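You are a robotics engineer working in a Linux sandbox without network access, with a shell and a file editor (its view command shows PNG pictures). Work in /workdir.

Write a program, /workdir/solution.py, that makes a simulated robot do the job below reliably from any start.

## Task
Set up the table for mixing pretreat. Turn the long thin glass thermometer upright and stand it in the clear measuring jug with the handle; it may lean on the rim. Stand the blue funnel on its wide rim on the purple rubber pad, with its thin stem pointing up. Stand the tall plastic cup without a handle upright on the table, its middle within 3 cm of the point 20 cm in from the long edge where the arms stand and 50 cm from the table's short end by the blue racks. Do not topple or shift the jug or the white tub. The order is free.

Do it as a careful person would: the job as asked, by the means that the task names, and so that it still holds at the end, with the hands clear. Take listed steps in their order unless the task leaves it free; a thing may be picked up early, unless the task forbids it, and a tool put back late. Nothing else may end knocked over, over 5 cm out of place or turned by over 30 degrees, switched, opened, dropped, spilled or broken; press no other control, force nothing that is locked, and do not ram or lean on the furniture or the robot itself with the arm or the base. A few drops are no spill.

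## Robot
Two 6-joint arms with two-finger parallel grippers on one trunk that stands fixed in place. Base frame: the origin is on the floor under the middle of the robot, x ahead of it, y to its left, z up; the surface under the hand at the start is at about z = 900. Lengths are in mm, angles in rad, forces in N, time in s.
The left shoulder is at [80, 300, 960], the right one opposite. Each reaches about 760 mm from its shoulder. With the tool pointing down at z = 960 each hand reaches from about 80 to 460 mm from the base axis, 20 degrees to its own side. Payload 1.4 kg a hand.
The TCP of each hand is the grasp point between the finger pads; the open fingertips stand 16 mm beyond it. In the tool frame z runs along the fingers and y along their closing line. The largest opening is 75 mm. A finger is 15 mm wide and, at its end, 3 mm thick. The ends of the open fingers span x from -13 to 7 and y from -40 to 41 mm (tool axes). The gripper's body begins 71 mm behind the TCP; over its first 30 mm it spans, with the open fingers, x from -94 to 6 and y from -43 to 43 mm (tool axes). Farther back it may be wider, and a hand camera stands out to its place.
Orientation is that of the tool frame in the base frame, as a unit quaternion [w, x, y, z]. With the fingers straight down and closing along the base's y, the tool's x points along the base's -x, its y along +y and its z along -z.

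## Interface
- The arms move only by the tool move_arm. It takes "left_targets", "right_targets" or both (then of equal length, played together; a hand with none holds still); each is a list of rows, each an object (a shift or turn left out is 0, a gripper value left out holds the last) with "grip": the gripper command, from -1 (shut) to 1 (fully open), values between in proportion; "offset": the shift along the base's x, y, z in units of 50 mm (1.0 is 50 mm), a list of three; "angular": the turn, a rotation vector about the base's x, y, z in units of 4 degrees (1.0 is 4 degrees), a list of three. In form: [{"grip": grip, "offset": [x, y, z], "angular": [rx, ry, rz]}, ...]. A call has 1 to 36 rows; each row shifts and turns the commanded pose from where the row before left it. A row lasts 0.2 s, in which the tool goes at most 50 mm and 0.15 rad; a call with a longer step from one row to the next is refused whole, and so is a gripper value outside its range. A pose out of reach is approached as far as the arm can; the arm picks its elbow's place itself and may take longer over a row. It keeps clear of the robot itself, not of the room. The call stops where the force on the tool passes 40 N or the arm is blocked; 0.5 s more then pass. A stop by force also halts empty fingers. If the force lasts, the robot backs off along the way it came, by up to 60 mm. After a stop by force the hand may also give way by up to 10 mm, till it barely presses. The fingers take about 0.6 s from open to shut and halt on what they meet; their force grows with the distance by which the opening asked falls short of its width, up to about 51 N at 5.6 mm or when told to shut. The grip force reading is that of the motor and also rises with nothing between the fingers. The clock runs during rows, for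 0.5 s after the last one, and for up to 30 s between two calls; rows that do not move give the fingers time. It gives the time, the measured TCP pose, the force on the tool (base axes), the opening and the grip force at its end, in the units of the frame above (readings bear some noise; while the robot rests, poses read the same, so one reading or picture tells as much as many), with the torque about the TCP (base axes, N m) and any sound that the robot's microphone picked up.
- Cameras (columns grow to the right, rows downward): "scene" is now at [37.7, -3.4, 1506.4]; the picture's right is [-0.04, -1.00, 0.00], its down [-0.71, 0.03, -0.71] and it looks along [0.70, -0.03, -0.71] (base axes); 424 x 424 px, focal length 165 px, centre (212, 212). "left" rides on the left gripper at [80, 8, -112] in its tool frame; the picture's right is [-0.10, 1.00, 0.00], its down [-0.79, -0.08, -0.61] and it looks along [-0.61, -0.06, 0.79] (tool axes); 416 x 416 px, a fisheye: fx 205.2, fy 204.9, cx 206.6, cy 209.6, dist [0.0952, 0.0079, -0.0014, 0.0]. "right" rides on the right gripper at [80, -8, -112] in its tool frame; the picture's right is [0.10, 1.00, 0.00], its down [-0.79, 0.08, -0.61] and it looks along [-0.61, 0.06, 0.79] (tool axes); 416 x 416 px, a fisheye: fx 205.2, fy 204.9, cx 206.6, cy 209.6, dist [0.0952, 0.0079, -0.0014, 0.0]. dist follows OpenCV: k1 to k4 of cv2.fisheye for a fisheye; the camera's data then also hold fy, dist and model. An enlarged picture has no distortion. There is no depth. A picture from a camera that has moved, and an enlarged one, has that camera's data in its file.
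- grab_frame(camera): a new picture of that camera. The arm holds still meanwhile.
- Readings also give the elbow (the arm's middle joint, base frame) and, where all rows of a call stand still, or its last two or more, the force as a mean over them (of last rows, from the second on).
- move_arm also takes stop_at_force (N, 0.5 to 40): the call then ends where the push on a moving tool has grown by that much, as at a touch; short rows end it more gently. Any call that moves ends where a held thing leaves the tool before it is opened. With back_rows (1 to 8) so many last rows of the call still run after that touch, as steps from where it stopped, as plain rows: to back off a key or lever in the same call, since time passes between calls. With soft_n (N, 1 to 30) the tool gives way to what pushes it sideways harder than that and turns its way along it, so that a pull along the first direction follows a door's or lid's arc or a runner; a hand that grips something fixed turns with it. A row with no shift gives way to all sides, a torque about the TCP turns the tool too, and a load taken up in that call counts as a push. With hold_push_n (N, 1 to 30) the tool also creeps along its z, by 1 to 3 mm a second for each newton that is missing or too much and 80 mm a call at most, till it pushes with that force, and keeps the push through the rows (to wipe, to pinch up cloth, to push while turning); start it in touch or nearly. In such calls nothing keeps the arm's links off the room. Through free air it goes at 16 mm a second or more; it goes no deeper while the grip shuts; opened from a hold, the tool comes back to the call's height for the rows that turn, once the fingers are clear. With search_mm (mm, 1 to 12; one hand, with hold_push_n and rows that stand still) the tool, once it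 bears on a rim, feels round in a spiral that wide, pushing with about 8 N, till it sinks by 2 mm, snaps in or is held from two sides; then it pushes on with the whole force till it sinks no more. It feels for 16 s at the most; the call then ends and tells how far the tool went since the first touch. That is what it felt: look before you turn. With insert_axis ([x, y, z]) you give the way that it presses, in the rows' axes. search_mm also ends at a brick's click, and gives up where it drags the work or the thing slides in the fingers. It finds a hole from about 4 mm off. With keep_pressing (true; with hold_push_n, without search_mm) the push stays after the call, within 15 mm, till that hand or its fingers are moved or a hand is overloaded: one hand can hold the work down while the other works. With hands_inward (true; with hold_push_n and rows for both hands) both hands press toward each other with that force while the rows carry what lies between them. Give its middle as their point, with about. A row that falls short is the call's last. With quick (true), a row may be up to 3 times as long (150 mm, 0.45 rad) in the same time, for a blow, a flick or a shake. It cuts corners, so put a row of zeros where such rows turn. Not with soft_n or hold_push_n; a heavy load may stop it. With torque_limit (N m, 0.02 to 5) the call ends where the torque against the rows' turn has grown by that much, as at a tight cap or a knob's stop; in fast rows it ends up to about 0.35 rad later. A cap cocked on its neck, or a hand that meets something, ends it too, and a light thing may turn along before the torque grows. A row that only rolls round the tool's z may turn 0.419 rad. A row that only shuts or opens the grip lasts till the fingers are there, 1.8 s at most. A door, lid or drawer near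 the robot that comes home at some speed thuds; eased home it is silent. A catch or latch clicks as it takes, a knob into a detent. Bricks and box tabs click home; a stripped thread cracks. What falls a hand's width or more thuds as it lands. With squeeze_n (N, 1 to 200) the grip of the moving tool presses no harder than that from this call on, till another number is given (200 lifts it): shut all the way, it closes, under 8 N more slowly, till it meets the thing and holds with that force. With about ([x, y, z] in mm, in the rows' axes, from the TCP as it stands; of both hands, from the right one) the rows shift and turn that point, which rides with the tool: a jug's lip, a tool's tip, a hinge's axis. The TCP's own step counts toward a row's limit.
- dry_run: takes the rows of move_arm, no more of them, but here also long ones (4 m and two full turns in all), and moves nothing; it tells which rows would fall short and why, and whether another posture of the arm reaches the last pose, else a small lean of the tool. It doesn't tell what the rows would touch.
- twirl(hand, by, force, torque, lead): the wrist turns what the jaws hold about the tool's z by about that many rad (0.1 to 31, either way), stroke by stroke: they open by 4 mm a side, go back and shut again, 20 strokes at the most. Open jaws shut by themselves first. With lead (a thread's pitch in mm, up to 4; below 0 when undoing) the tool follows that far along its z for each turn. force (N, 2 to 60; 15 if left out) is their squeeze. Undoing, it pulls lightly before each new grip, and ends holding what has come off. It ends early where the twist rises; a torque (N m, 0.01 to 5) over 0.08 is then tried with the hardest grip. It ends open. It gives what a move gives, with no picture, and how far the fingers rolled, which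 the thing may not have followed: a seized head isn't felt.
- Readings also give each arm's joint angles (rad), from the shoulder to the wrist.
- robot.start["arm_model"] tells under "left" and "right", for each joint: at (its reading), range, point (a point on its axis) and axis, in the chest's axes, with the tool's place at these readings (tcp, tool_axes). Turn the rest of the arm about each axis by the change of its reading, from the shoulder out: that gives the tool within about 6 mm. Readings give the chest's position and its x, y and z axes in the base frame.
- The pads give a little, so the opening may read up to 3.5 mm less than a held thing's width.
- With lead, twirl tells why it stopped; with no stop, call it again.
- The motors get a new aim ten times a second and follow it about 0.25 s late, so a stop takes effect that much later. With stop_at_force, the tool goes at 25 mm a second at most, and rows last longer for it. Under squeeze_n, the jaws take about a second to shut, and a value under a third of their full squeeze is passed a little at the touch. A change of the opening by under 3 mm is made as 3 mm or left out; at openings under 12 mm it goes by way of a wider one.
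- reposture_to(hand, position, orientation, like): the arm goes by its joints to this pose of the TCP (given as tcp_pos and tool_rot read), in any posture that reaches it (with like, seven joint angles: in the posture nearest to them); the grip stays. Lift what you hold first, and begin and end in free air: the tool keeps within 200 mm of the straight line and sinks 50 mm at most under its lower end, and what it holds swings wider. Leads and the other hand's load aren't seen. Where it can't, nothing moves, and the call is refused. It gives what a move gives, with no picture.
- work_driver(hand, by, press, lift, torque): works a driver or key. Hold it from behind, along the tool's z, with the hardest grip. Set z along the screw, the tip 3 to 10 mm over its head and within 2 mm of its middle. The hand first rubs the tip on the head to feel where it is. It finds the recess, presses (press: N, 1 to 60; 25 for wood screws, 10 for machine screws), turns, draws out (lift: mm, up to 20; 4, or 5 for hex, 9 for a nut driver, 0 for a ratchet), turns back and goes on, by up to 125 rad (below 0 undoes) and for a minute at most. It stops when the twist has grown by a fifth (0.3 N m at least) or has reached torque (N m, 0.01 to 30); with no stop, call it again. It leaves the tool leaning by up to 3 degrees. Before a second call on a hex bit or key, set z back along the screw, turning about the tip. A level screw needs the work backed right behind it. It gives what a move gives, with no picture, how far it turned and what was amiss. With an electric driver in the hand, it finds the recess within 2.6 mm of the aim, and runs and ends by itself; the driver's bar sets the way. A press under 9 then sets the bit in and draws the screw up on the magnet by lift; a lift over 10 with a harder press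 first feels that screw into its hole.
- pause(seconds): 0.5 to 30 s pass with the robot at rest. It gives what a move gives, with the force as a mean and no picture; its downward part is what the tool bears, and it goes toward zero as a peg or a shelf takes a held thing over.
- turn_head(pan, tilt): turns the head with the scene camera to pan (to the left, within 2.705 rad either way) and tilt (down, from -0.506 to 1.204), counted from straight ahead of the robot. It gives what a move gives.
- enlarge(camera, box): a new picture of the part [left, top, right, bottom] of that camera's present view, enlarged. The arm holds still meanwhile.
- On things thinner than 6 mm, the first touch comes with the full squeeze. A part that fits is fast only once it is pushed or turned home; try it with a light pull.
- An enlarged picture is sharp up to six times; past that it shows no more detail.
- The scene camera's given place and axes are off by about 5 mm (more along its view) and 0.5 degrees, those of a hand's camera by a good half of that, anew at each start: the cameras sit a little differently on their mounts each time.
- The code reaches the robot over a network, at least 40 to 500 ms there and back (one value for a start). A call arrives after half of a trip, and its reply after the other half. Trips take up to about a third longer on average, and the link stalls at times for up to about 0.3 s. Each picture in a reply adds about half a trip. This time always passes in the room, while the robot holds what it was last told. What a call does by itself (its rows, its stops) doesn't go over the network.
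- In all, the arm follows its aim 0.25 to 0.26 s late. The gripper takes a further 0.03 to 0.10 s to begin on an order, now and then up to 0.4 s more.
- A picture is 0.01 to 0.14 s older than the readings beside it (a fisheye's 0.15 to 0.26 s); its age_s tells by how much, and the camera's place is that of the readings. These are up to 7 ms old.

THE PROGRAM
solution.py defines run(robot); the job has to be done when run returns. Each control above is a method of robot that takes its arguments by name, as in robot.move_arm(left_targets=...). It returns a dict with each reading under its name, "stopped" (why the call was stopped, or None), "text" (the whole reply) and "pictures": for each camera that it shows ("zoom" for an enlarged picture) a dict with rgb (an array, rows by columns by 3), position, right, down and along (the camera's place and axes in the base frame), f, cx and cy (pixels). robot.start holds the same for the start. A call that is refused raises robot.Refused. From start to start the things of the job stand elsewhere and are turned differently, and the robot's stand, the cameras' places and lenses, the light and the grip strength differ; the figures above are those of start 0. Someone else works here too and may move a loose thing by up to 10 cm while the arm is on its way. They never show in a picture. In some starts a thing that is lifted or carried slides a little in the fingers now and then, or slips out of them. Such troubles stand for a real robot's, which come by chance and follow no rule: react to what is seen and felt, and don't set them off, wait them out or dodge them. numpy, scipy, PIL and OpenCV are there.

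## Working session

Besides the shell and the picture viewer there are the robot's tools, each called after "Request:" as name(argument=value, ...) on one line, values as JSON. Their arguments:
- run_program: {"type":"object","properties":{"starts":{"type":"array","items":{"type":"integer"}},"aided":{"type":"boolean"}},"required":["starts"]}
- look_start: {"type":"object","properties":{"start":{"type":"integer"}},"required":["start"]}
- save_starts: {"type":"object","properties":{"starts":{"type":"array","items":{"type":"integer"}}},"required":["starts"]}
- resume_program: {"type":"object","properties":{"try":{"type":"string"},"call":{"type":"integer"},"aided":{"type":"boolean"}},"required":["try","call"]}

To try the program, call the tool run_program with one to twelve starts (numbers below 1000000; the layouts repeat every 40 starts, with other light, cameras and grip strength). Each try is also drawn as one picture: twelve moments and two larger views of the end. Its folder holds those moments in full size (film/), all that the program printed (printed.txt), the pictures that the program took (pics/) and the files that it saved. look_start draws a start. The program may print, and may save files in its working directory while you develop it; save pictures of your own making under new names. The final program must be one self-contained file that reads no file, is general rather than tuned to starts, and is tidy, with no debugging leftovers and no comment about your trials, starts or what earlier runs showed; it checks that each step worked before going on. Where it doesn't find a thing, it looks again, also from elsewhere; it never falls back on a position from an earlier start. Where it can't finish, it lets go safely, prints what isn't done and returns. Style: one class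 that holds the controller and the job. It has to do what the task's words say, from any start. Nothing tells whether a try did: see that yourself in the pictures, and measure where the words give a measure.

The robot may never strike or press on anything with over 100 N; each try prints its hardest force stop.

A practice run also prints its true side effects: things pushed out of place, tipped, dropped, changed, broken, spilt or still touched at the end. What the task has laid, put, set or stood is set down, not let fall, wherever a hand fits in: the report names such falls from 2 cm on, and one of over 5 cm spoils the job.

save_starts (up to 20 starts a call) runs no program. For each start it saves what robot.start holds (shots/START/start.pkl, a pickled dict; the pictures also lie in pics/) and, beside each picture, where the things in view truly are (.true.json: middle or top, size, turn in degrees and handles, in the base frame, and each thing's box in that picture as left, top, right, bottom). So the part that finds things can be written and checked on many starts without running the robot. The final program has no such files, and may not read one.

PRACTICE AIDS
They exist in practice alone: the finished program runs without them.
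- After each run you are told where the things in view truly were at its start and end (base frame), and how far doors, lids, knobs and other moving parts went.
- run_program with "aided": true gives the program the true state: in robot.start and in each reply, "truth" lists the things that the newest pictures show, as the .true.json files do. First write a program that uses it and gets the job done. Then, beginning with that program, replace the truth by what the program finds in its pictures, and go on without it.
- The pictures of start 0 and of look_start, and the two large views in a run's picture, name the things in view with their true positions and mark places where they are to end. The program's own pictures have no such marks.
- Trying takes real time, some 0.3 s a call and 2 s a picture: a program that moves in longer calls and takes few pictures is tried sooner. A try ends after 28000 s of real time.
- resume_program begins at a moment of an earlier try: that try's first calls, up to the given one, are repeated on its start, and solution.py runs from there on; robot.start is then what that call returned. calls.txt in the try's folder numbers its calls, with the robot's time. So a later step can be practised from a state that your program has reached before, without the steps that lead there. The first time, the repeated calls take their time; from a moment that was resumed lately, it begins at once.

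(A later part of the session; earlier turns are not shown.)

Request:
run_program(starts=[6112,6113,6114,6115,6116,6117,6118,6119,6120,6121,6122,6123])

```text
start 6112: the program ran to its end; ended at 299 s after 156 calls; force stops 0; side effects: none; picture: runs/084_start6112/film.png
truly, at the start (base frame, mm): lab thermometer middle [477.0, -117.0, 905.0], turned -154.0 degrees; measuring jug middle [502.0, -343.0, 972.0], turned 130.0 degrees; funnel middle [566.0, 90.0, 962.0], turned -25.0 degrees; rubber pad middle [524.0, 304.0, 906.0], turned 66.0 degrees; plastic cup middle [672.0, 267.0, 970.0], turned -103.0 degrees; white table far end top [730.0, -120.0, 900.0], turned 0.0 degrees; white ink tub middle [869.0, -5.0, 954.0], turned 67.0 degrees
truly, at the end (base frame, mm): lab thermometer middle [472.0, -321.0, 1053.0], turned 145.0 degrees; measuring jug middle [502.0, -343.0, 972.0], turned 130.0 degrees; funnel middle [539.0, 300.0, 974.0], turned -5.0 degrees; rubber pad middle [524.0, 304.0, 906.0], turned 66.0 degrees; plastic cup middle [556.0, -101.0, 970.0], turned -140.0 degrees; white ink tub middle [869.0, -5.0, 954.0], turned 67.0 degrees; sleeve hoop middle [477.0, -704.0, 989.0], turned -16.0 degrees
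Moving the rod: the right hand does not see the rod where it was
The table is set.

start 6113: the program ran to its end; ended at 292 s after 157 calls; force stops 0; side effects: none; picture: runs/084_start6113/film.png
truly, at the start (base frame, mm): lab thermometer middle [446.0, -18.0, 905.0], turned -116.0 degrees; measuring jug middle [617.0, -300.0, 972.0], turned 121.0 degrees; funnel middle [663.0, 77.0, 962.0], turned -82.0 degrees; rubber pad middle [571.0, 267.0, 906.0], turned 87.0 degrees; plastic cup middle [772.0, 386.0, 970.0], turned -39.0 degrees; white table far end top [730.0, -20.0, 900.0], turned 0.0 degrees; white ink tub middle [994.0, 124.0, 954.0], turned 84.0 degrees; sleeve hoop middle [477.0, -604.0, 989.0], turned -16.0 degrees; sleeve hoop middle [493.0, -610.0, 974.0], turned 0.0 degrees
truly, at the end (base frame, mm): lab thermometer middle [573.0, -316.0, 1053.0], turned -169.0 degrees; measuring jug middle [617.0, -300.0, 972.0], turned 121.0 degrees; funnel middle [577.0, 251.0, 974.0], turned -52.0 degrees; rubber pad middle [571.0, 267.0, 906.0], turned 87.0 degrees; plastic cup middle [550.0, 3.0, 970.0], turned -47.0 degrees; white table far end top [730.0, -20.0, 900.0], turned 0.0 degrees; white ink tub middle [994.0, 124.0, 954.0], turned 84.0 degrees; bar clamp middle [372.0, -804.0, 791.0], turned 0.0 degrees; sleeve hoop middle [477.0, -604.0, 989.0], turned -16.0 degrees
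truly, parts that move: second cuff lock turns from 0 (shut) to 100 (open) degrees: -1 at the start, -1 to -1 on the way, -1 at the end
The table is set.

start 6114: the program ran to its end; ended at 243 s after 119 calls; force stops 0; side effects: none; picture: runs/084_start6114/film.png
truly, at the start (base frame, mm): lab thermometer middle [400.0, -70.0, 905.0], turned 154.0 degrees; measuring jug middle [519.0, -311.0, 972.0], turned -174.0 degrees; funnel middle [672.0, 13.0, 962.0], turned -178.0 degrees; rubber pad middle [549.0, 186.0, 906.0], turned -40.0 degrees; plastic cup middle [625.0, 337.0, 970.0], turned -13.0 degrees; white table far end top [680.0, -70.0, 900.0], turned 0.0 degrees; white ink tub middle [880.0, -6.0, 954.0], turned -91.0 degrees; sleeve hoop middle [427.0, -654.0, 989.0], turned -16.0 degrees; sleeve hoop middle [443.0, -660.0, 974.0], turned 0.0 degrees; bar clamp middle [322.0, -854.0, 791.0], turned 0.0 degrees
truly, at the end (base frame, mm): lab thermometer middle [483.0, -310.0, 1053.0], turned -178.0 degrees; measuring jug middle [519.0, -311.0, 972.0], turned -174.0 degrees; funnel middle [539.0, 181.0, 974.0], turned -171.0 degrees; rubber pad middle [549.0, 186.0, 906.0], turned -40.0 degrees; plastic cup middle [498.0, -48.0, 970.0], turned -56.0 degrees; white table far end top [680.0, -70.0, 900.0], turned 0.0 degrees; white ink tub middle [880.0, -6.0, 954.0], turned -91.0 degrees; sleeve hoop middle [427.0, -654.0, 989.0], turned -16.0 degrees; sleeve hoop middle [443.0, -660.0, 974.0], turned 0.0 degrees; bar clamp middle [322.0, -854.0, 791.0], turned 0.0 degrees
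The table is set.

start 6115: the program ran to its end; ended at 417 s after 223 calls; force stops 0; side effects: none; picture: runs/084_start6115/film.png
truly, at the start (base frame, mm): lab thermometer middle [586.0, -98.0, 905.0], turned 108.0 degrees; measuring jug middle [412.0, -348.0, 972.0], turned 172.0 degrees; funnel middle [737.0, -86.0, 962.0], turned 168.0 degrees; rubber pad middle [565.0, 282.0, 906.0], turned 166.0 degrees; plastic cup middle [726.0, 118.0, 970.0], turned 87.0 degrees; white table far end top [680.0, -120.0, 900.0], turned 0.0 degrees; white ink tub middle [902.0, -142.0, 954.0], turned 30.0 degrees; sleeve hoop middle [427.0, -704.0, 989.0], turned -16.0 degrees; sleeve hoop middle [443.0, -710.0, 974.0], turned 0.0 degrees
truly, at the end (base frame, mm): lab thermometer middle [375.0, -351.0, 1053.0], turned -174.0 degrees; measuring jug middle [412.0, -348.0, 972.0], turned 172.0 degrees; funnel middle [559.0, 269.0, 974.0], turned -131.0 degrees; rubber pad middle [565.0, 282.0, 906.0], turned 166.0 degrees; plastic cup middle [505.0, -104.0, 970.0], turned 67.0 degrees; white ink tub middle [902.0, -142.0, 954.0], turned 30.0 degrees; sleeve hoop middle [427.0, -704.0, 989.0], turned -16.0 degrees; sleeve hoop middle [443.0, -710.0, 974.0], turned 0.0 degrees
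Moving the rod: the right hand does not see the rod where it was
Moving the rod: the right arm stopped: stopped in row 6 (right hand): the held thing left the tool; the commanded pose is now the measured one
The table is set.

start 6116: the program ran to its end; ended at 244 s after 122 calls; force stops 0; side effects: none; picture: runs/084_start6116/film.png
truly, at the start (base frame, mm): lab thermometer middle [483.0, -96.0, 905.0], turned -68.0 degrees; measuring jug middle [513.0, -383.0, 972.0], turned 175.0 degrees; funnel middle [702.0, 38.0, 962.0], turned 162.0 degrees; rubber pad middle [457.0, 188.0, 906.0], turned -31.0 degrees; plastic cup middle [668.0, 191.0, 970.0], turned 16.0 degrees; white table far end top [730.0, -170.0, 900.0], turned 0.0 degrees; white ink tub middle [876.0, -84.0, 954.0], turned -3.0 degrees
truly, at the end (base frame, mm): lab thermometer middle [491.0, -348.0, 1053.0], turned 136.0 degrees; measuring jug middle [513.0, -383.0, 972.0], turned 175.0 degrees; funnel middle [446.0, 186.0, 974.0], turned 167.0 degrees; rubber pad middle [457.0, 188.0, 906.0], turned -31.0 degrees; plastic cup middle [553.0, -155.0, 970.0], turned -15.0 degrees; white table far end top [730.0, -170.0, 900.0], turned 0.0 degrees; white ink tub middle [876.0, -84.0, 954.0], turned -3.0 degrees
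The table is set.

start 6117: the program ran to its end; ended at 607 s after 272 calls; force stops 0; side effects: none; picture: runs/084_start6117/film.png
truly, at the start (base frame, mm): lab thermometer middle [516.0, 0.0, 905.0], turned -148.0 degrees; measuring jug middle [574.0, -373.0, 972.0], turned 119.0 degrees; funnel middle [765.0, 2.0, 962.0], turned -178.0 degrees; rubber pad middle [505.0, 199.0, 906.0], turned 43.0 degrees; plastic cup middle [786.0, 141.0, 970.0], turned -7.0 degrees; white table far end top [780.0, -220.0, 900.0], turned 0.0 degrees; white ink tub middle [952.0, -15.0, 954.0], turned 54.0 degrees
truly, at the end (base frame, mm): lab thermometer middle [529.0, -390.0, 1053.0], turned -169.0 degrees; measuring jug middle [574.0, -373.0, 972.0], turned 119.0 degrees; funnel middle [495.0, 187.0, 974.0], turned -143.0 degrees; rubber pad middle [505.0, 199.0, 906.0], turned 43.0 degrees; plastic cup middle [601.0, -204.0, 970.0], turned -50.0 degrees; white ink tub middle [952.0, -15.0, 954.0], turned 54.0 degrees
The table is set.

start 6118: the program ran to its end; ended at 269 s after 134 calls; force stops 0; side effects: none; picture: runs/084_start6118/film.png
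truly, at the start (base frame, mm): lab thermometer middle [465.0, -130.0, 905.0], turned -136.0 degrees; measuring jug middle [623.0, -346.0, 972.0], turned -87.0 degrees; funnel middle [672.0, -58.0, 962.0], turned -76.0 degrees; rubber pad middle [473.0, 273.0, 906.0], turned -75.0 degrees; plastic cup middle [719.0, 194.0, 970.0], turned 91.0 degrees; white table far end top [680.0, -70.0, 900.0], turned 0.0 degrees; white ink tub middle [889.0, -4.0, 954.0], turned -144.0 degrees; sleeve hoop middle [427.0, -654.0, 989.0], turned -16.0 degrees; sleeve hoop middle [443.0, -660.0, 974.0], turned 0.0 degrees; bar clamp middle [322.0, -854.0, 791.0], turned 0.0 degrees
truly, at the end (base frame, mm): lab thermometer middle [585.0, -294.0, 1053.0], turned 140.0 degrees; measuring jug middle [623.0, -346.0, 972.0], turned -87.0 degrees; funnel middle [482.0, 265.0, 974.0], turned -51.0 degrees; rubber pad middle [473.0, 273.0, 906.0], turned -75.0 degrees; plastic cup middle [504.0, -45.0, 970.0], turned 47.0 degrees; white table far end top [680.0, -70.0, 900.0], turned 0.0 degrees; white ink tub middle [889.0, -4.0, 954.0], turned -144.0 degrees; sleeve hoop middle [427.0, -654.0, 989.0], turned -16.0 degrees; sleeve hoop middle [443.0, -660.0, 974.0], turned 0.0 degrees; bar clamp middle [322.0, -854.0, 791.0], turned 0.0 degrees
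truly, parts that move: second cuff lock turns from 0 (shut) to 100 (open) degrees: -1 at the start, -1 to -1 on the way, -1 at the end
The table is set.

start 6119: the program ran to its end; ended at 268 s after 144 calls; force stops 0; side effects: none; picture: runs/084_start6119/film.png
truly, at the start (base frame, mm): lab thermometer middle [426.0, -34.0, 905.0], turned -38.0 degrees; measuring jug middle [482.0, -283.0, 972.0], turned -77.0 degrees; funnel middle [673.0, -111.0, 962.0], turned -177.0 degrees; rubber pad middle [443.0, 251.0, 906.0], turned 5.0 degrees; plastic cup middle [680.0, 265.0, 970.0], turned -134.0 degrees; white table far end top [680.0, -20.0, 900.0], turned 0.0 degrees; white ink tub middle [931.0, -19.0, 954.0], turned -146.0 degrees; sleeve hoop middle [427.0, -604.0, 989.0], turned -16.0 degrees; sleeve hoop middle [443.0, -610.0, 974.0], turned 0.0 degrees; bar clamp middle [322.0, -804.0, 791.0], turned 0.0 degrees; sleeve platen middle [473.0, -809.0, 941.0], turned 0.0 degrees
truly, at the end (base frame, mm): lab thermometer middle [443.0, -230.0, 1053.0], turned 130.0 degrees; measuring jug middle [482.0, -283.0, 972.0], turned -77.0 degrees; funnel middle [446.0, 228.0, 974.0], turned -125.0 degrees; rubber pad middle [443.0, 251.0, 906.0], turned 5.0 degrees; plastic cup middle [501.0, -8.0, 970.0], turned -153.0 degrees; white ink tub middle [931.0, -19.0, 954.0], turned -146.0 degrees; sleeve hoop middle [427.0, -604.0, 989.0], turned -16.0 degrees; bar clamp middle [322.0, -804.0, 791.0], turned 0.0 degrees; sleeve hoop middle [443.0, -610.0, 974.0], turned 0.0 degrees
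The table is set.

start 6120: the program ran to its end; ended at 212 s after 119 calls; force stops 0; side effects: none; picture: runs/084_start6120/film.png
truly, at the start (base frame, mm): lab thermometer middle [449.0, -94.0, 905.0], turned -45.0 degrees; measuring jug middle [621.0, -336.0, 972.0], turned -3.0 degrees; funnel middle [686.0, -15.0, 962.0], turned -116.0 degrees; rubber pad middle [500.0, 301.0, 906.0], turned 146.0 degrees; plastic cup middle [677.0, 376.0, 970.0], turned -126.0 degrees; white table far end top [680.0, -20.0, 900.0], turned 0.0 degrees; white ink tub middle [963.0, 170.0, 954.0], turned -148.0 degrees; sleeve hoop middle [427.0, -604.0, 989.0], turned -16.0 degrees; sleeve hoop middle [443.0, -610.0, 974.0], turned 0.0 degrees; bar clamp middle [322.0, -804.0, 791.0], turned 0.0 degrees; sleeve platen middle [473.0, -809.0, 941.0], turned 0.0 degrees
truly, at the end (base frame, mm): lab thermometer middle [562.0, -332.0, 1024.0], turned -180.0 degrees; measuring jug middle [621.0, -336.0, 972.0], turned -3.0 degrees; funnel middle [501.0, 289.0, 974.0], turned -77.0 degrees; rubber pad middle [500.0, 301.0, 906.0], turned 146.0 degrees; plastic cup middle [496.0, 1.0, 970.0], turned -166.0 degrees; white table far end top [680.0, -20.0, 900.0], turned 0.0 degrees; white ink tub middle [963.0, 170.0, 954.0], turned -148.0 degrees; sleeve hoop middle [427.0, -604.0, 989.0], turned -16.0 degrees; bar clamp middle [322.0, -804.0, 791.0], turned 0.0 degrees; sleeve hoop middle [443.0, -610.0, 974.0], turned 0.0 degrees
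truly, parts that move: second cuff lock turns from 0 (shut) to 100 (open) degrees: -1 at the start, -1 to -1 on the way, -1 at the end
The table is set.

start 6121: the program ran to its end; ended at 227 s after 117 calls; force stops 0; side effects: none; picture: runs/084_start6121/film.png
truly, at the start (base frame, mm): lab thermometer middle [433.0, -57.0, 905.0], turned -91.0 degrees; measuring jug middle [575.0, -323.0, 972.0], turned -55.0 degrees; funnel middle [743.0, 10.0, 962.0], turned 103.0 degrees; rubber pad middle [491.0, 287.0, 906.0], turned -82.0 degrees; plastic cup middle [678.0, 287.0, 970.0], turned 92.0 degrees; white table far end top [780.0, -120.0, 900.0], turned 0.0 degrees; white ink tub middle [951.0, 19.0, 954.0], turned 156.0 degrees
truly, at the end (base frame, mm): lab thermometer middle [516.0, -314.0, 1053.0], turned -172.0 degrees; measuring jug middle [575.0, -323.0, 972.0], turned -55.0 degrees; funnel middle [483.0, 290.0, 974.0], turned 130.0 degrees; rubber pad middle [491.0, 287.0, 906.0], turned -82.0 degrees; plastic cup middle [603.0, -100.0, 970.0], turned 72.0 degrees; white table far end top [780.0, -120.0, 900.0], turned 0.0 degrees; white ink tub middle [951.0, 19.0, 954.0], turned 156.0 degrees
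The table is set.

start 6122: the program ran to its end; ended at 586 s after 442 calls; force stops 0; side effects: none; picture: runs/084_start6122/film.png
truly, at the start (base frame, mm): lab thermometer middle [666.0, -251.0, 905.0], turned 178.0 degrees; measuring jug middle [452.0, -507.0, 972.0], turned -53.0 degrees; funnel middle [681.0, -100.0, 962.0], turned 97.0 degrees; rubber pad middle [541.0, 85.0, 906.0], turned 104.0 degrees; plastic cup middle [815.0, 185.0, 970.0], turned 56.0 degrees; white table far end top [680.0, -220.0, 900.0], turned 0.0 degrees; white ink tub middle [920.0, -127.0, 954.0], turned 86.0 degrees; sleeve hoop middle [427.0, -804.0, 989.0], turned -16.0 degrees; sleeve hoop middle [443.0, -810.0, 974.0], turned 0.0 degrees
truly, at the end (base frame, mm): lab thermometer middle [392.0, -497.0, 1053.0], turned -169.0 degrees; measuring jug middle [452.0, -507.0, 972.0], turned -53.0 degrees; funnel middle [535.0, 90.0, 974.0], turned 122.0 degrees; rubber pad middle [541.0, 85.0, 906.0], turned 104.0 degrees; plastic cup middle [507.0, -205.0, 970.0], turned 9.0 degrees; white table far end top [680.0, -220.0, 900.0], turned 0.0 degrees; white ink tub middle [920.0, -127.0, 954.0], turned 86.0 degrees
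Moving the rod: the right hand does not see the rod where it was
The table is set.

start 6123: the program ran to its end; ended at 219 s after 123 calls; force stops 0; side effects: none; picture: runs/084_start6123/film.png
truly, at the start (base frame, mm): lab thermometer middle [425.0, 23.0, 905.0], turned 78.0 degrees; measuring jug middle [374.0, -219.0, 972.0], turned 7.0 degrees; funnel middle [583.0, 103.0, 962.0], turned 93.0 degrees; rubber pad middle [425.0, 329.0, 906.0], turned -111.0 degrees; plastic cup middle [669.0, 311.0, 970.0], turned -103.0 degrees; white table far end top [680.0, 80.0, 900.0], turned 0.0 degrees; white ink tub middle [803.0, 178.0, 954.0], turned 50.0 degrees; sleeve hoop middle [427.0, -504.0, 989.0], turned -16.0 degrees; sleeve hoop middle [443.0, -510.0, 974.0], turned 0.0 degrees; bar clamp middle [322.0, -704.0, 791.0], turned 0.0 degrees; sleeve platen middle [473.0, -709.0, 941.0], turned 0.0 degrees; clamp jaw middle [259.0, -704.0, 774.0], slid to 0.5 (shut 0.0, open -105.0); clamp trigger middle [187.0, -704.0, 691.0], turned to -0.0 degrees (shut 0.0, open 24.0)
truly, at the end (base frame, mm): lab thermometer middle [359.0, -170.0, 1053.0], turned 81.0 degrees; measuring jug middle [375.0, -219.0, 972.0], turned 7.0 degrees; funnel middle [418.0, 330.0, 974.0], turned 117.0 degrees; rubber pad middle [425.0, 329.0, 906.0], turned -111.0 degrees; plastic cup middle [498.0, 90.0, 970.0], turned -128.0 degrees; white table far end top [680.0, 80.0, 900.0], turned 0.0 degrees; white ink tub middle [803.0, 178.0, 954.0], turned 50.0 degrees; bar clamp middle [322.0, -704.0, 791.0], turned 0.0 degrees; sleeve hoop middle [427.0, -504.0, 989.0], turned -16.0 degrees; sleeve hoop middle [443.0, -510.0, 974.0], turned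 0.0 degrees
truly, parts that move: clamp jaw slides from 0 (shut) to -105 (open) mm: 0.5 at the start, 0.5 to 0.5 on the way, 0.5 at the end; clamp trigger turns from 0 (shut) to 24 (open) degrees: -0 at the start, -0 to -0 on the way, -0 at the end
The table is set.
```

Request:
run_program(starts=[6124,6125,6126,6127,6128,6129,6130,6131])

```text
start 6124: the program ran to its end; ended at 234 s after 133 calls; force stops 0; side effects: none; picture: runs/085_start6124/film.png
truly, at the start (base frame, mm): lab thermometer middle [401.0, 24.0, 905.0], turned -41.0 degrees; measuring jug middle [418.0, -301.0, 972.0], turned 174.0 degrees; funnel middle [724.0, 66.0, 962.0], turned -31.0 degrees; rubber pad middle [550.0, 225.0, 906.0], turned -104.0 degrees; plastic cup middle [717.0, 353.0, 970.0], turned -21.0 degrees; white table far end top [680.0, -20.0, 900.0], turned 0.0 degrees; white ink tub middle [800.0, 221.0, 954.0], turned 170.0 degrees; sleeve hoop middle [427.0, -604.0, 989.0], turned -16.0 degrees; sleeve hoop middle [443.0, -610.0, 974.0], turned 0.0 degrees; bar clamp middle [322.0, -804.0, 791.0], turned 0.0 degrees; sleeve platen middle [473.0, -809.0, 941.0], turned 0.0 degrees
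truly, at the end (base frame, mm): lab thermometer middle [397.0, -339.0, 1053.0], turned -138.0 degrees; measuring jug middle [418.0, -301.0, 972.0], turned 174.0 degrees; funnel middle [559.0, 217.0, 974.0], turned -21.0 degrees; rubber pad middle [550.0, 225.0, 906.0], turned -104.0 degrees; plastic cup middle [497.0, 1.0, 970.0], turned -53.0 degrees; white table far end top [680.0, -20.0, 900.0], turned 0.0 degrees; white ink tub middle [800.0, 221.0, 954.0], turned 170.0 degrees; sleeve hoop middle [427.0, -604.0, 989.0], turned -16.0 degrees; bar clamp middle [322.0, -804.0, 791.0], turned 0.0 degrees; sleeve hoop middle [443.0, -610.0, 974.0], turned 0.0 degrees
Moving the rod: the right hand does not see the rod where it was
The table is set.

start 6125: the program ran to its end; ended at 248 s after 148 calls; force stops 0; side effects: none; picture: runs/085_start6125/film.png
truly, at the start (base frame, mm): lab thermometer middle [418.0, -108.0, 905.0], turned 126.0 degrees; measuring jug middle [482.0, -472.0, 972.0], turned -61.0 degrees; funnel middle [616.0, -36.0, 962.0], turned 59.0 degrees; rubber pad middle [471.0, 150.0, 906.0], turned -93.0 degrees; plastic cup middle [651.0, 136.0, 970.0], turned -76.0 degrees; white table far end top [730.0, -270.0, 900.0], turned 0.0 degrees; white ink tub middle [823.0, 131.0, 954.0], turned -24.0 degrees
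truly, at the end (base frame, mm): lab thermometer middle [433.0, -423.0, 1053.0], turned 145.0 degrees; measuring jug middle [482.0, -472.0, 972.0], turned -61.0 degrees; funnel middle [471.0, 163.0, 974.0], turned 89.0 degrees; rubber pad middle [471.0, 150.0, 906.0], turned -93.0 degrees; plastic cup middle [553.0, -250.0, 970.0], turned -132.0 degrees; white table far end top [730.0, -270.0, 900.0], turned 0.0 degrees; white ink tub middle [823.0, 131.0, 954.0], turned -24.0 degrees
The table is set.

start 6126: the program ran to its end; ended at 292 s after 149 calls; force stops 0; side effects: none; picture: runs/085_start6126/film.png
truly, at the start (base frame, mm): lab thermometer middle [596.0, -27.0, 905.0], turned 74.0 degrees; measuring jug middle [588.0, -383.0, 972.0], turned 30.0 degrees; funnel middle [749.0, -37.0, 962.0], turned -91.0 degrees; rubber pad middle [523.0, 258.0, 906.0], turned -151.0 degrees; plastic cup middle [692.0, 328.0, 970.0], turned -132.0 degrees; white table far end top [830.0, -70.0, 900.0], turned 0.0 degrees; white ink tub middle [991.0, 206.0, 954.0], turned 52.0 degrees; sleeve hoop middle [577.0, -654.0, 989.0], turned -16.0 degrees; sleeve hoop middle [593.0, -660.0, 974.0], turned 0.0 degrees
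truly, at the end (base frame, mm): lab thermometer middle [577.0, -339.0, 1053.0], turned 78.0 degrees; measuring jug middle [588.0, -383.0, 972.0], turned 30.0 degrees; funnel middle [531.0, 240.0, 974.0], turned -71.0 degrees; rubber pad middle [523.0, 258.0, 906.0], turned -151.0 degrees; plastic cup middle [663.0, -44.0, 970.0], turned -149.0 degrees; white ink tub middle [991.0, 206.0, 954.0], turned 52.0 degrees
The table is set.

start 6127: the program ran to its end; ended at 305 s after 172 calls; force stops 0; side effects: none; picture: runs/085_start6127/film.png
truly, at the start (base frame, mm): lab thermometer middle [446.0, 36.0, 905.0], turned 100.0 degrees; measuring jug middle [455.0, -291.0, 972.0], turned 15.0 degrees; funnel middle [656.0, -71.0, 962.0], turned 132.0 degrees; rubber pad middle [453.0, 295.0, 906.0], turned -178.0 degrees; plastic cup middle [612.0, 260.0, 970.0], turned -65.0 degrees; white table far end top [730.0, 30.0, 900.0], turned 0.0 degrees; white ink tub middle [846.0, 202.0, 954.0], turned -139.0 degrees; sleeve hoop middle [477.0, -554.0, 989.0], turned -16.0 degrees; sleeve hoop middle [493.0, -560.0, 974.0], turned 0.0 degrees; bar clamp middle [372.0, -754.0, 791.0], turned 0.0 degrees; clamp jaw middle [309.0, -754.0, 774.0], slid to 0.5 (shut 0.0, open -105.0); sleeve platen middle [523.0, -759.0, 941.0], turned 0.0 degrees
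truly, at the end (base frame, mm): lab thermometer middle [398.0, -307.0, 1024.0], turned -168.0 degrees; measuring jug middle [455.0, -291.0, 972.0], turned 15.0 degrees; funnel middle [444.0, 293.0, 974.0], turned 162.0 degrees; rubber pad middle [453.0, 295.0, 906.0], turned -179.0 degrees; plastic cup middle [551.0, 47.0, 970.0], turned -100.0 degrees; white table far end top [730.0, 30.0, 900.0], turned 0.0 degrees; white ink tub middle [846.0, 202.0, 954.0], turned -139.0 degrees; bar clamp middle [372.0, -754.0, 791.0], turned 0.0 degrees; sleeve hoop middle [477.0, -554.0, 989.0], turned -16.0 degrees
truly, parts that move: clamp jaw slides from 0 (shut) to -105 (open) mm: 0.5 at the start, 0.5 to 0.5 on the way, 0.5 at the end
Moving the rod: the left arm stopped: stopped in row 6 (left hand): the held thing left the tool; the commanded pose is now the measured one
While backing out: the left arm stopped: stopped in row 1 (left hand): the held thing left the tool; the commanded pose is now the measured one
Moving the rod: the right hand does not see the rod where it was
The table is set.

start 6128: the program ran to its end; ended at 265 s after 117 calls; force stops 0; side effects: none; picture: runs/085_start6128/film.png
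truly, at the start (base frame, mm): lab thermometer middle [436.0, 44.0, 905.0], turned -96.0 degrees; measuring jug middle [476.0, -279.0, 972.0], turned 24.0 degrees; funnel middle [592.0, 67.0, 962.0], turned -132.0 degrees; rubber pad middle [468.0, 299.0, 906.0], turned -88.0 degrees; plastic cup middle [691.0, 306.0, 970.0], turned -5.0 degrees; white table far end top [680.0, -20.0, 900.0], turned 0.0 degrees; white ink tub middle [826.0, 200.0, 954.0], turned 177.0 degrees; sleeve hoop middle [427.0, -604.0, 989.0], turned -16.0 degrees; sleeve hoop middle [443.0, -610.0, 974.0], turned 0.0 degrees; bar clamp middle [322.0, -804.0, 791.0], turned 0.0 degrees; sleeve platen middle [473.0, -809.0, 941.0], turned 0.0 degrees
truly, at the end (base frame, mm): lab thermometer middle [427.0, -247.0, 1053.0], turned 134.0 degrees; measuring jug middle [476.0, -279.0, 972.0], turned 24.0 degrees; funnel middle [467.0, 283.0, 974.0], turned -109.0 degrees; rubber pad middle [468.0, 299.0, 906.0], turned -88.0 degrees; plastic cup middle [505.0, 2.0, 970.0], turned -36.0 degrees; white table far end top [680.0, -20.0, 900.0], turned 0.0 degrees; white ink tub middle [826.0, 200.0, 954.0], turned 177.0 degrees; sleeve hoop middle [427.0, -604.0, 989.0], turned -16.0 degrees; bar clamp middle [322.0, -804.0, 791.0], turned 0.0 degrees; sleeve hoop middle [443.0, -610.0, 974.0], turned 0.0 degrees
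The table is set.

start 6129: the program ran to its end; ended at 258 s after 147 calls; force stops 0; side effects: none; picture: runs/085_start6129/film.png
truly, at the start (base frame, mm): lab thermometer middle [470.0, 1.0, 905.0], turned -102.0 degrees; measuring jug middle [481.0, -322.0, 972.0], turned -30.0 degrees; funnel middle [599.0, 7.0, 962.0], turned 96.0 degrees; rubber pad middle [501.0, 227.0, 906.0], turned 18.0 degrees; plastic cup middle [715.0, 173.0, 970.0], turned -13.0 degrees; white table far end top [730.0, -170.0, 900.0], turned 0.0 degrees; white ink tub middle [933.0, 44.0, 954.0], turned 141.0 degrees
truly, at the end (base frame, mm): lab thermometer middle [415.0, -314.0, 1053.0], turned -172.0 degrees; measuring jug middle [481.0, -322.0, 972.0], turned -29.0 degrees; funnel middle [494.0, 228.0, 974.0], turned 120.0 degrees; rubber pad middle [501.0, 227.0, 906.0], turned 18.0 degrees; plastic cup middle [564.0, -147.0, 970.0], turned -50.0 degrees; white table far end top [730.0, -170.0, 900.0], turned 0.0 degrees; white ink tub middle [933.0, 44.0, 954.0], turned 141.0 degrees
The table is set.

start 6130: the program ran to its end; ended at 248 s after 122 calls; force stops 0; side effects: none; picture: runs/085_start6130/film.png
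truly, at the start (base frame, mm): lab thermometer middle [523.0, -5.0, 905.0], turned -102.0 degrees; measuring jug middle [549.0, -348.0, 972.0], turned 50.0 degrees; funnel middle [680.0, 41.0, 962.0], turned -13.0 degrees; rubber pad middle [542.0, 270.0, 906.0], turned 46.0 degrees; plastic cup middle [697.0, 187.0, 970.0], turned -107.0 degrees; white table far end top [830.0, -70.0, 900.0], turned 0.0 degrees; white ink tub middle [955.0, 176.0, 954.0], turned 102.0 degrees
truly, at the end (base frame, mm): lab thermometer middle [513.0, -396.0, 1024.0], turned -140.0 degrees; measuring jug middle [549.0, -348.0, 972.0], turned 50.0 degrees; funnel middle [551.0, 264.0, 974.0], turned 11.0 degrees; rubber pad middle [542.0, 270.0, 906.0], turned 46.0 degrees; plastic cup middle [650.0, -57.0, 970.0], turned -147.0 degrees; white ink tub middle [955.0, 176.0, 954.0], turned 102.0 degrees
The table is set.

start 6131: the program ran to its end; ended at 310 s after 158 calls; force stops 0; side effects: none; picture: runs/085_start6131/film.png
truly, at the start (base frame, mm): lab thermometer middle [431.0, 5.0, 905.0], turned 88.0 degrees; measuring jug middle [377.0, -337.0, 972.0], turned 18.0 degrees; funnel middle [597.0, -20.0, 962.0], turned 96.0 degrees; rubber pad middle [397.0, 258.0, 906.0], turned 79.0 degrees; plastic cup middle [643.0, 285.0, 970.0], turned -94.0 degrees; white table far end top [680.0, -20.0, 900.0], turned 0.0 degrees; white ink tub middle [687.0, 140.0, 954.0], turned 62.0 degrees; sleeve hoop middle [427.0, -604.0, 989.0], turned -16.0 degrees; sleeve hoop middle [443.0, -610.0, 974.0], turned 0.0 degrees; bar clamp middle [322.0, -804.0, 791.0], turned 0.0 degrees; sleeve platen middle [473.0, -809.0, 941.0], turned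 0.0 degrees
truly, at the end (base frame, mm): lab thermometer middle [326.0, -306.0, 1053.0], turned 138.0 degrees; measuring jug middle [377.0, -337.0, 972.0], turned 18.0 degrees; funnel middle [392.0, 262.0, 974.0], turned 123.0 degrees; rubber pad middle [397.0, 258.0, 906.0], turned 79.0 degrees; plastic cup middle [497.0, -16.0, 970.0], turned -123.0 degrees; white ink tub middle [687.0, 140.0, 954.0], turned 62.0 degrees; sleeve hoop middle [427.0, -604.0, 989.0], turned -16.0 degrees; bar clamp middle [322.0, -804.0, 791.0], turned 0.0 degrees; sleeve hoop middle [443.0, -610.0, 974.0], turned 0.0 degrees
truly, parts that move: second cuff lock turns from 0 (shut) to 100 (open) degrees: -1 at the start, -1 to -1 on the way, -1 at the end
The table is set.
```

Request:
run_program(starts=[6132,6133,6134,6135,6136,6137,6138,6139])

```text
start 6132: the program ran to its end; ended at 299 s after 165 calls; force stops 0; side effects: none; picture: runs/086_start6132/film.png
truly, at the start (base frame, mm): lab thermometer middle [422.0, -136.0, 905.0], turned -40.0 degrees; measuring jug middle [415.0, -332.0, 972.0], turned -178.0 degrees; funnel middle [721.0, -90.0, 962.0], turned -22.0 degrees; rubber pad middle [381.0, 121.0, 906.0], turned 3.0 degrees; plastic cup middle [620.0, 261.0, 970.0], turned -94.0 degrees; white table far end top [680.0, -20.0, 900.0], turned 0.0 degrees; white ink tub middle [815.0, 134.0, 954.0], turned -163.0 degrees; sleeve hoop middle [427.0, -604.0, 989.0], turned -16.0 degrees; sleeve hoop middle [443.0, -610.0, 974.0], turned 0.0 degrees; bar clamp middle [322.0, -804.0, 791.0], turned 0.0 degrees; sleeve platen middle [473.0, -809.0, 941.0], turned 0.0 degrees
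truly, at the end (base frame, mm): lab thermometer middle [392.0, -368.0, 1053.0], turned -133.0 degrees; measuring jug middle [415.0, -333.0, 972.0], turned -179.0 degrees; funnel middle [375.0, 118.0, 974.0], turned 12.0 degrees; rubber pad middle [381.0, 121.0, 906.0], turned 3.0 degrees; plastic cup middle [484.0, -7.0, 970.0], turned -122.0 degrees; white ink tub middle [815.0, 134.0, 954.0], turned -163.0 degrees; sleeve hoop middle [427.0, -604.0, 989.0], turned -16.0 degrees; bar clamp middle [322.0, -804.0, 791.0], turned 0.0 degrees; sleeve hoop middle [443.0, -610.0, 974.0], turned 0.0 degrees
Moving the rod: the right hand does not see the rod where it was
The table is set.

start 6133: the program ran to its end; ended at 298 s after 143 calls; force stops 0; side effects: none; picture: runs/086_start6133/film.png
truly, at the start (base frame, mm): lab thermometer middle [532.0, -48.0, 905.0], turned -99.0 degrees; measuring jug middle [392.0, -288.0, 972.0], turned -65.0 degrees; funnel middle [670.0, 63.0, 962.0], turned 118.0 degrees; rubber pad middle [469.0, 284.0, 906.0], turned -12.0 degrees; plastic cup middle [718.0, 253.0, 970.0], turned -66.0 degrees; white table far end top [680.0, -20.0, 900.0], turned 0.0 degrees; white ink tub middle [860.0, 177.0, 954.0], turned -11.0 degrees; sleeve hoop middle [427.0, -604.0, 989.0], turned -16.0 degrees; sleeve hoop middle [443.0, -610.0, 974.0], turned 0.0 degrees; bar clamp middle [322.0, -804.0, 791.0], turned 0.0 degrees; sleeve platen middle [473.0, -809.0, 941.0], turned 0.0 degrees
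truly, at the end (base frame, mm): lab thermometer middle [347.0, -236.0, 1053.0], turned 138.0 degrees; measuring jug middle [392.0, -288.0, 972.0], turned -65.0 degrees; funnel middle [463.0, 289.0, 974.0], turned 138.0 degrees; rubber pad middle [469.0, 284.0, 906.0], turned -12.0 degrees; plastic cup middle [502.0, -4.0, 970.0], turned -93.0 degrees; white ink tub middle [860.0, 177.0, 954.0], turned -11.0 degrees; sleeve hoop middle [427.0, -604.0, 989.0], turned -16.0 degrees; bar clamp middle [322.0, -804.0, 791.0], turned 0.0 degrees; sleeve hoop middle [443.0, -610.0, 974.0], turned 0.0 degrees
The table is set.

start 6134: the program ran to its end; ended at 224 s after 128 calls; force stops 0; side effects: none; picture: runs/086_start6134/film.png
truly, at the start (base frame, mm): lab thermometer middle [345.0, -148.0, 905.0], turned -109.0 degrees; measuring jug middle [491.0, -447.0, 972.0], turned 162.0 degrees; funnel middle [729.0, -138.0, 962.0], turned -30.0 degrees; rubber pad middle [476.0, 43.0, 906.0], turned 86.0 degrees; plastic cup middle [684.0, 185.0, 970.0], turned -180.0 degrees; white table far end top [680.0, -120.0, 900.0], turned 0.0 degrees; white ink tub middle [838.0, 19.0, 954.0], turned -173.0 degrees; sleeve hoop middle [427.0, -704.0, 989.0], turned -16.0 degrees; sleeve hoop middle [443.0, -710.0, 974.0], turned 0.0 degrees; bar clamp middle [322.0, -904.0, 791.0], turned 0.0 degrees
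truly, at the end (base frame, mm): lab thermometer middle [467.0, -417.0, 1053.0], turned 133.0 degrees; measuring jug middle [491.0, -447.0, 972.0], turned 162.0 degrees; funnel middle [482.0, 48.0, 974.0], turned -6.0 degrees; rubber pad middle [476.0, 43.0, 906.0], turned 86.0 degrees; plastic cup middle [492.0, -103.0, 970.0], turned 153.0 degrees; white table far end top [680.0, -120.0, 900.0], turned 0.0 degrees; white ink tub middle [838.0, 19.0, 954.0], turned -173.0 degrees; sleeve hoop middle [427.0, -704.0, 989.0], turned -16.0 degrees; sleeve hoop middle [443.0, -710.0, 974.0], turned 0.0 degrees
truly, parts that move: second cuff lock turns from 0 (shut) to 100 (open) degrees: -1 at the start, -1 to -1 on the way, -1 at the end
Moving the rod: the right hand does not see the rod where it was
The table is set.

start 6135: the program ran to its end; ended at 316 s after 165 calls; force stops 0; side effects: none; picture: runs/086_start6135/film.png
truly, at the start (base frame, mm): lab thermometer middle [469.0, 17.0, 905.0], turned -121.0 degrees; measuring jug middle [655.0, -335.0, 972.0], turned 70.0 degrees; funnel middle [788.0, -82.0, 962.0], turned 58.0 degrees; rubber pad middle [579.0, 265.0, 906.0], turned 39.0 degrees; plastic cup middle [746.0, 116.0, 970.0], turned 175.0 degrees; white table far end top [680.0, -120.0, 900.0], turned 0.0 degrees; white ink tub middle [1025.0, -9.0, 954.0], turned 68.0 degrees; sleeve hoop middle [427.0, -704.0, 989.0], turned -16.0 degrees; sleeve hoop middle [443.0, -710.0, 974.0], turned 0.0 degrees; bar clamp middle [322.0, -904.0, 791.0], turned 0.0 degrees
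truly, at the end (base frame, mm): lab thermometer middle [611.0, -314.0, 1053.0], turned 139.0 degrees; measuring jug middle [655.0, -335.0, 972.0], turned 70.0 degrees; funnel middle [575.0, 273.0, 974.0], turned 93.0 degrees; rubber pad middle [579.0, 265.0, 906.0], turned 39.0 degrees; plastic cup middle [499.0, -104.0, 970.0], turned 53.0 degrees; white table far end top [680.0, -120.0, 900.0], turned 0.0 degrees; white ink tub middle [1025.0, -9.0, 954.0], turned 68.0 degrees; sleeve hoop middle [427.0, -704.0, 989.0], turned -16.0 degrees
The table is set.

start 6136: the program ran to its end; ended at 425 s after 205 calls; force stops 0; side effects: none; picture: runs/086_start6136/film.png
truly, at the start (base frame, mm): lab thermometer middle [464.0, -49.0, 905.0], turned -117.0 degrees; measuring jug middle [450.0, -296.0, 972.0], turned -180.0 degrees; funnel middle [653.0, 25.0, 962.0], turned -43.0 degrees; rubber pad middle [605.0, 318.0, 906.0], turned -25.0 degrees; plastic cup middle [797.0, 249.0, 970.0], turned 58.0 degrees; white table far end top [730.0, 30.0, 900.0], turned 0.0 degrees; white ink tub middle [869.0, 26.0, 954.0], turned 74.0 degrees; sleeve hoop middle [477.0, -554.0, 989.0], turned -16.0 degrees; sleeve hoop middle [493.0, -560.0, 974.0], turned 0.0 degrees; bar clamp middle [372.0, -754.0, 791.0], turned 0.0 degrees; clamp jaw middle [309.0, -754.0, 774.0], slid to 0.5 (shut 0.0, open -105.0); clamp trigger middle [237.0, -754.0, 691.0], turned to -0.0 degrees (shut 0.0, open 24.0); sleeve platen middle [523.0, -759.0, 941.0], turned 0.0 degrees
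truly, at the end (base frame, mm): lab thermometer middle [413.0, -298.0, 1053.0], turned -178.0 degrees; measuring jug middle [450.0, -296.0, 972.0], turned -180.0 degrees; funnel middle [616.0, 310.0, 974.0], turned -17.0 degrees; rubber pad middle [605.0, 318.0, 906.0], turned -25.0 degrees; plastic cup middle [555.0, 41.0, 970.0], turned 103.0 degrees; white ink tub middle [869.0, 26.0, 954.0], turned 74.0 degrees; bar clamp middle [372.0, -754.0, 791.0], turned 0.0 degrees
truly, parts that move: clamp jaw slides from 0 (shut) to -105 (open) mm: 0.5 at the start, 0.5 to 0.5 on the way, 0.5 at the end; clamp trigger turns from 0 (shut) to 24 (open) degrees: -0 at the start, -0 to -0 on the way, -0 at the end
Moving the cup: the cup is not in the hand
The table is set.

start 6137: the program ran to its end; ended at 505 s after 241 calls; force stops 0; side effects: none; picture: runs/086_start6137/film.png
truly, at the start (base frame, mm): lab thermometer middle [507.0, -211.0, 905.0], turned 78.0 degrees; measuring jug middle [693.0, -313.0, 972.0], turned 112.0 degrees; funnel middle [710.0, -85.0, 962.0], turned 41.0 degrees; rubber pad middle [640.0, 201.0, 906.0], turned -94.0 degrees; plastic cup middle [797.0, 100.0, 970.0], turned 0.0 degrees; white table far end top [730.0, -170.0, 900.0], turned 0.0 degrees; white ink tub middle [1040.0, -100.0, 954.0], turned -23.0 degrees
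truly, at the end (base frame, mm): lab thermometer middle [663.0, -289.0, 1053.0], turned 130.0 degrees; measuring jug middle [693.0, -313.0, 972.0], turned 112.0 degrees; funnel middle [642.0, 202.0, 974.0], turned 61.0 degrees; rubber pad middle [640.0, 201.0, 906.0], turned -94.0 degrees; plastic cup middle [775.0, -160.0, 970.0], turned 25.0 degrees; white table far end top [730.0, -170.0, 900.0], turned 0.0 degrees; white ink tub middle [1040.0, -100.0, 954.0], turned -23.0 degrees
Drawing the cup nearer: the left hand does not see the cup where it was
Not done: the cup does not stand on its spot

start 6138: the program ran to its end; ended at 284 s after 158 calls; force stops 0; side effects: none; picture: runs/086_start6138/film.png
truly, at the start (base frame, mm): lab thermometer middle [420.0, -6.0, 905.0], turned 32.0 degrees; measuring jug middle [437.0, -333.0, 972.0], turned 174.0 degrees; funnel middle [667.0, -29.0, 962.0], turned 85.0 degrees; rubber pad middle [436.0, 292.0, 906.0], turned 65.0 degrees; plastic cup middle [628.0, 327.0, 970.0], turned 3.0 degrees; white ink tub middle [729.0, 126.0, 954.0], turned 112.0 degrees; sleeve hoop middle [427.0, -604.0, 989.0], turned -16.0 degrees; sleeve hoop middle [443.0, -610.0, 974.0], turned 0.0 degrees; bar clamp middle [322.0, -804.0, 791.0], turned 0.0 degrees; sleeve platen middle [473.0, -809.0, 941.0], turned 0.0 degrees; clamp jaw middle [259.0, -804.0, 774.0], slid to 0.5 (shut 0.0, open -105.0)
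truly, at the end (base frame, mm): lab thermometer middle [415.0, -371.0, 1053.0], turned -133.0 degrees; measuring jug middle [437.0, -333.0, 972.0], turned 174.0 degrees; funnel middle [432.0, 297.0, 974.0], turned 114.0 degrees; rubber pad middle [436.0, 292.0, 906.0], turned 65.0 degrees; plastic cup middle [505.0, 1.0, 970.0], turned -30.0 degrees; white ink tub middle [729.0, 126.0, 954.0], turned 112.0 degrees; sleeve hoop middle [427.0, -604.0, 989.0], turned -16.0 degrees; bar clamp middle [322.0, -804.0, 791.0], turned 0.0 degrees; sleeve hoop middle [443.0, -610.0, 974.0], turned 0.0 degrees
truly, parts that move: clamp jaw slides from 0 (shut) to -105 (open) mm: 0.5 at the start, 0.5 to 0.5 on the way, 0.5 at the end; second cuff lock turns from 0 (shut) to 100 (open) degrees: -1 at the start, -1 to -1 on the way, -1 at the end
Moving the cup: the left hand does not see the cup where it was
The table is set.

start 6139: the program ran to its end; ended at 280 s after 158 calls; force stops 0; side effects: none; picture: runs/086_start6139/film.png
truly, at the start (base frame, mm): lab thermometer middle [474.0, -21.0, 905.0], turned 128.0 degrees; measuring jug middle [509.0, -260.0, 972.0], turned -157.0 degrees; funnel middle [705.0, -36.0, 962.0], turned 38.0 degrees; rubber pad middle [527.0, 326.0, 906.0], turned -84.0 degrees; plastic cup middle [780.0, 225.0, 970.0], turned 175.0 degrees; white table far end top [780.0, -20.0, 900.0], turned 0.0 degrees; white ink tub middle [937.0, 76.0, 954.0], turned 176.0 degrees; sleeve hoop middle [527.0, -604.0, 989.0], turned -16.0 degrees; sleeve hoop middle [543.0, -610.0, 974.0], turned 0.0 degrees
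truly, at the end (base frame, mm): lab thermometer middle [484.0, -290.0, 1053.0], turned -131.0 degrees; measuring jug middle [509.0, -260.0, 972.0], turned -157.0 degrees; funnel middle [531.0, 333.0, 974.0], turned 76.0 degrees; rubber pad middle [527.0, 326.0, 906.0], turned -84.0 degrees; plastic cup middle [598.0, -2.0, 970.0], turned 70.0 degrees; white table far end top [780.0, -20.0, 900.0], turned 0.0 degrees; white ink tub middle [937.0, 76.0, 954.0], turned 176.0 degrees
The table is set.
```

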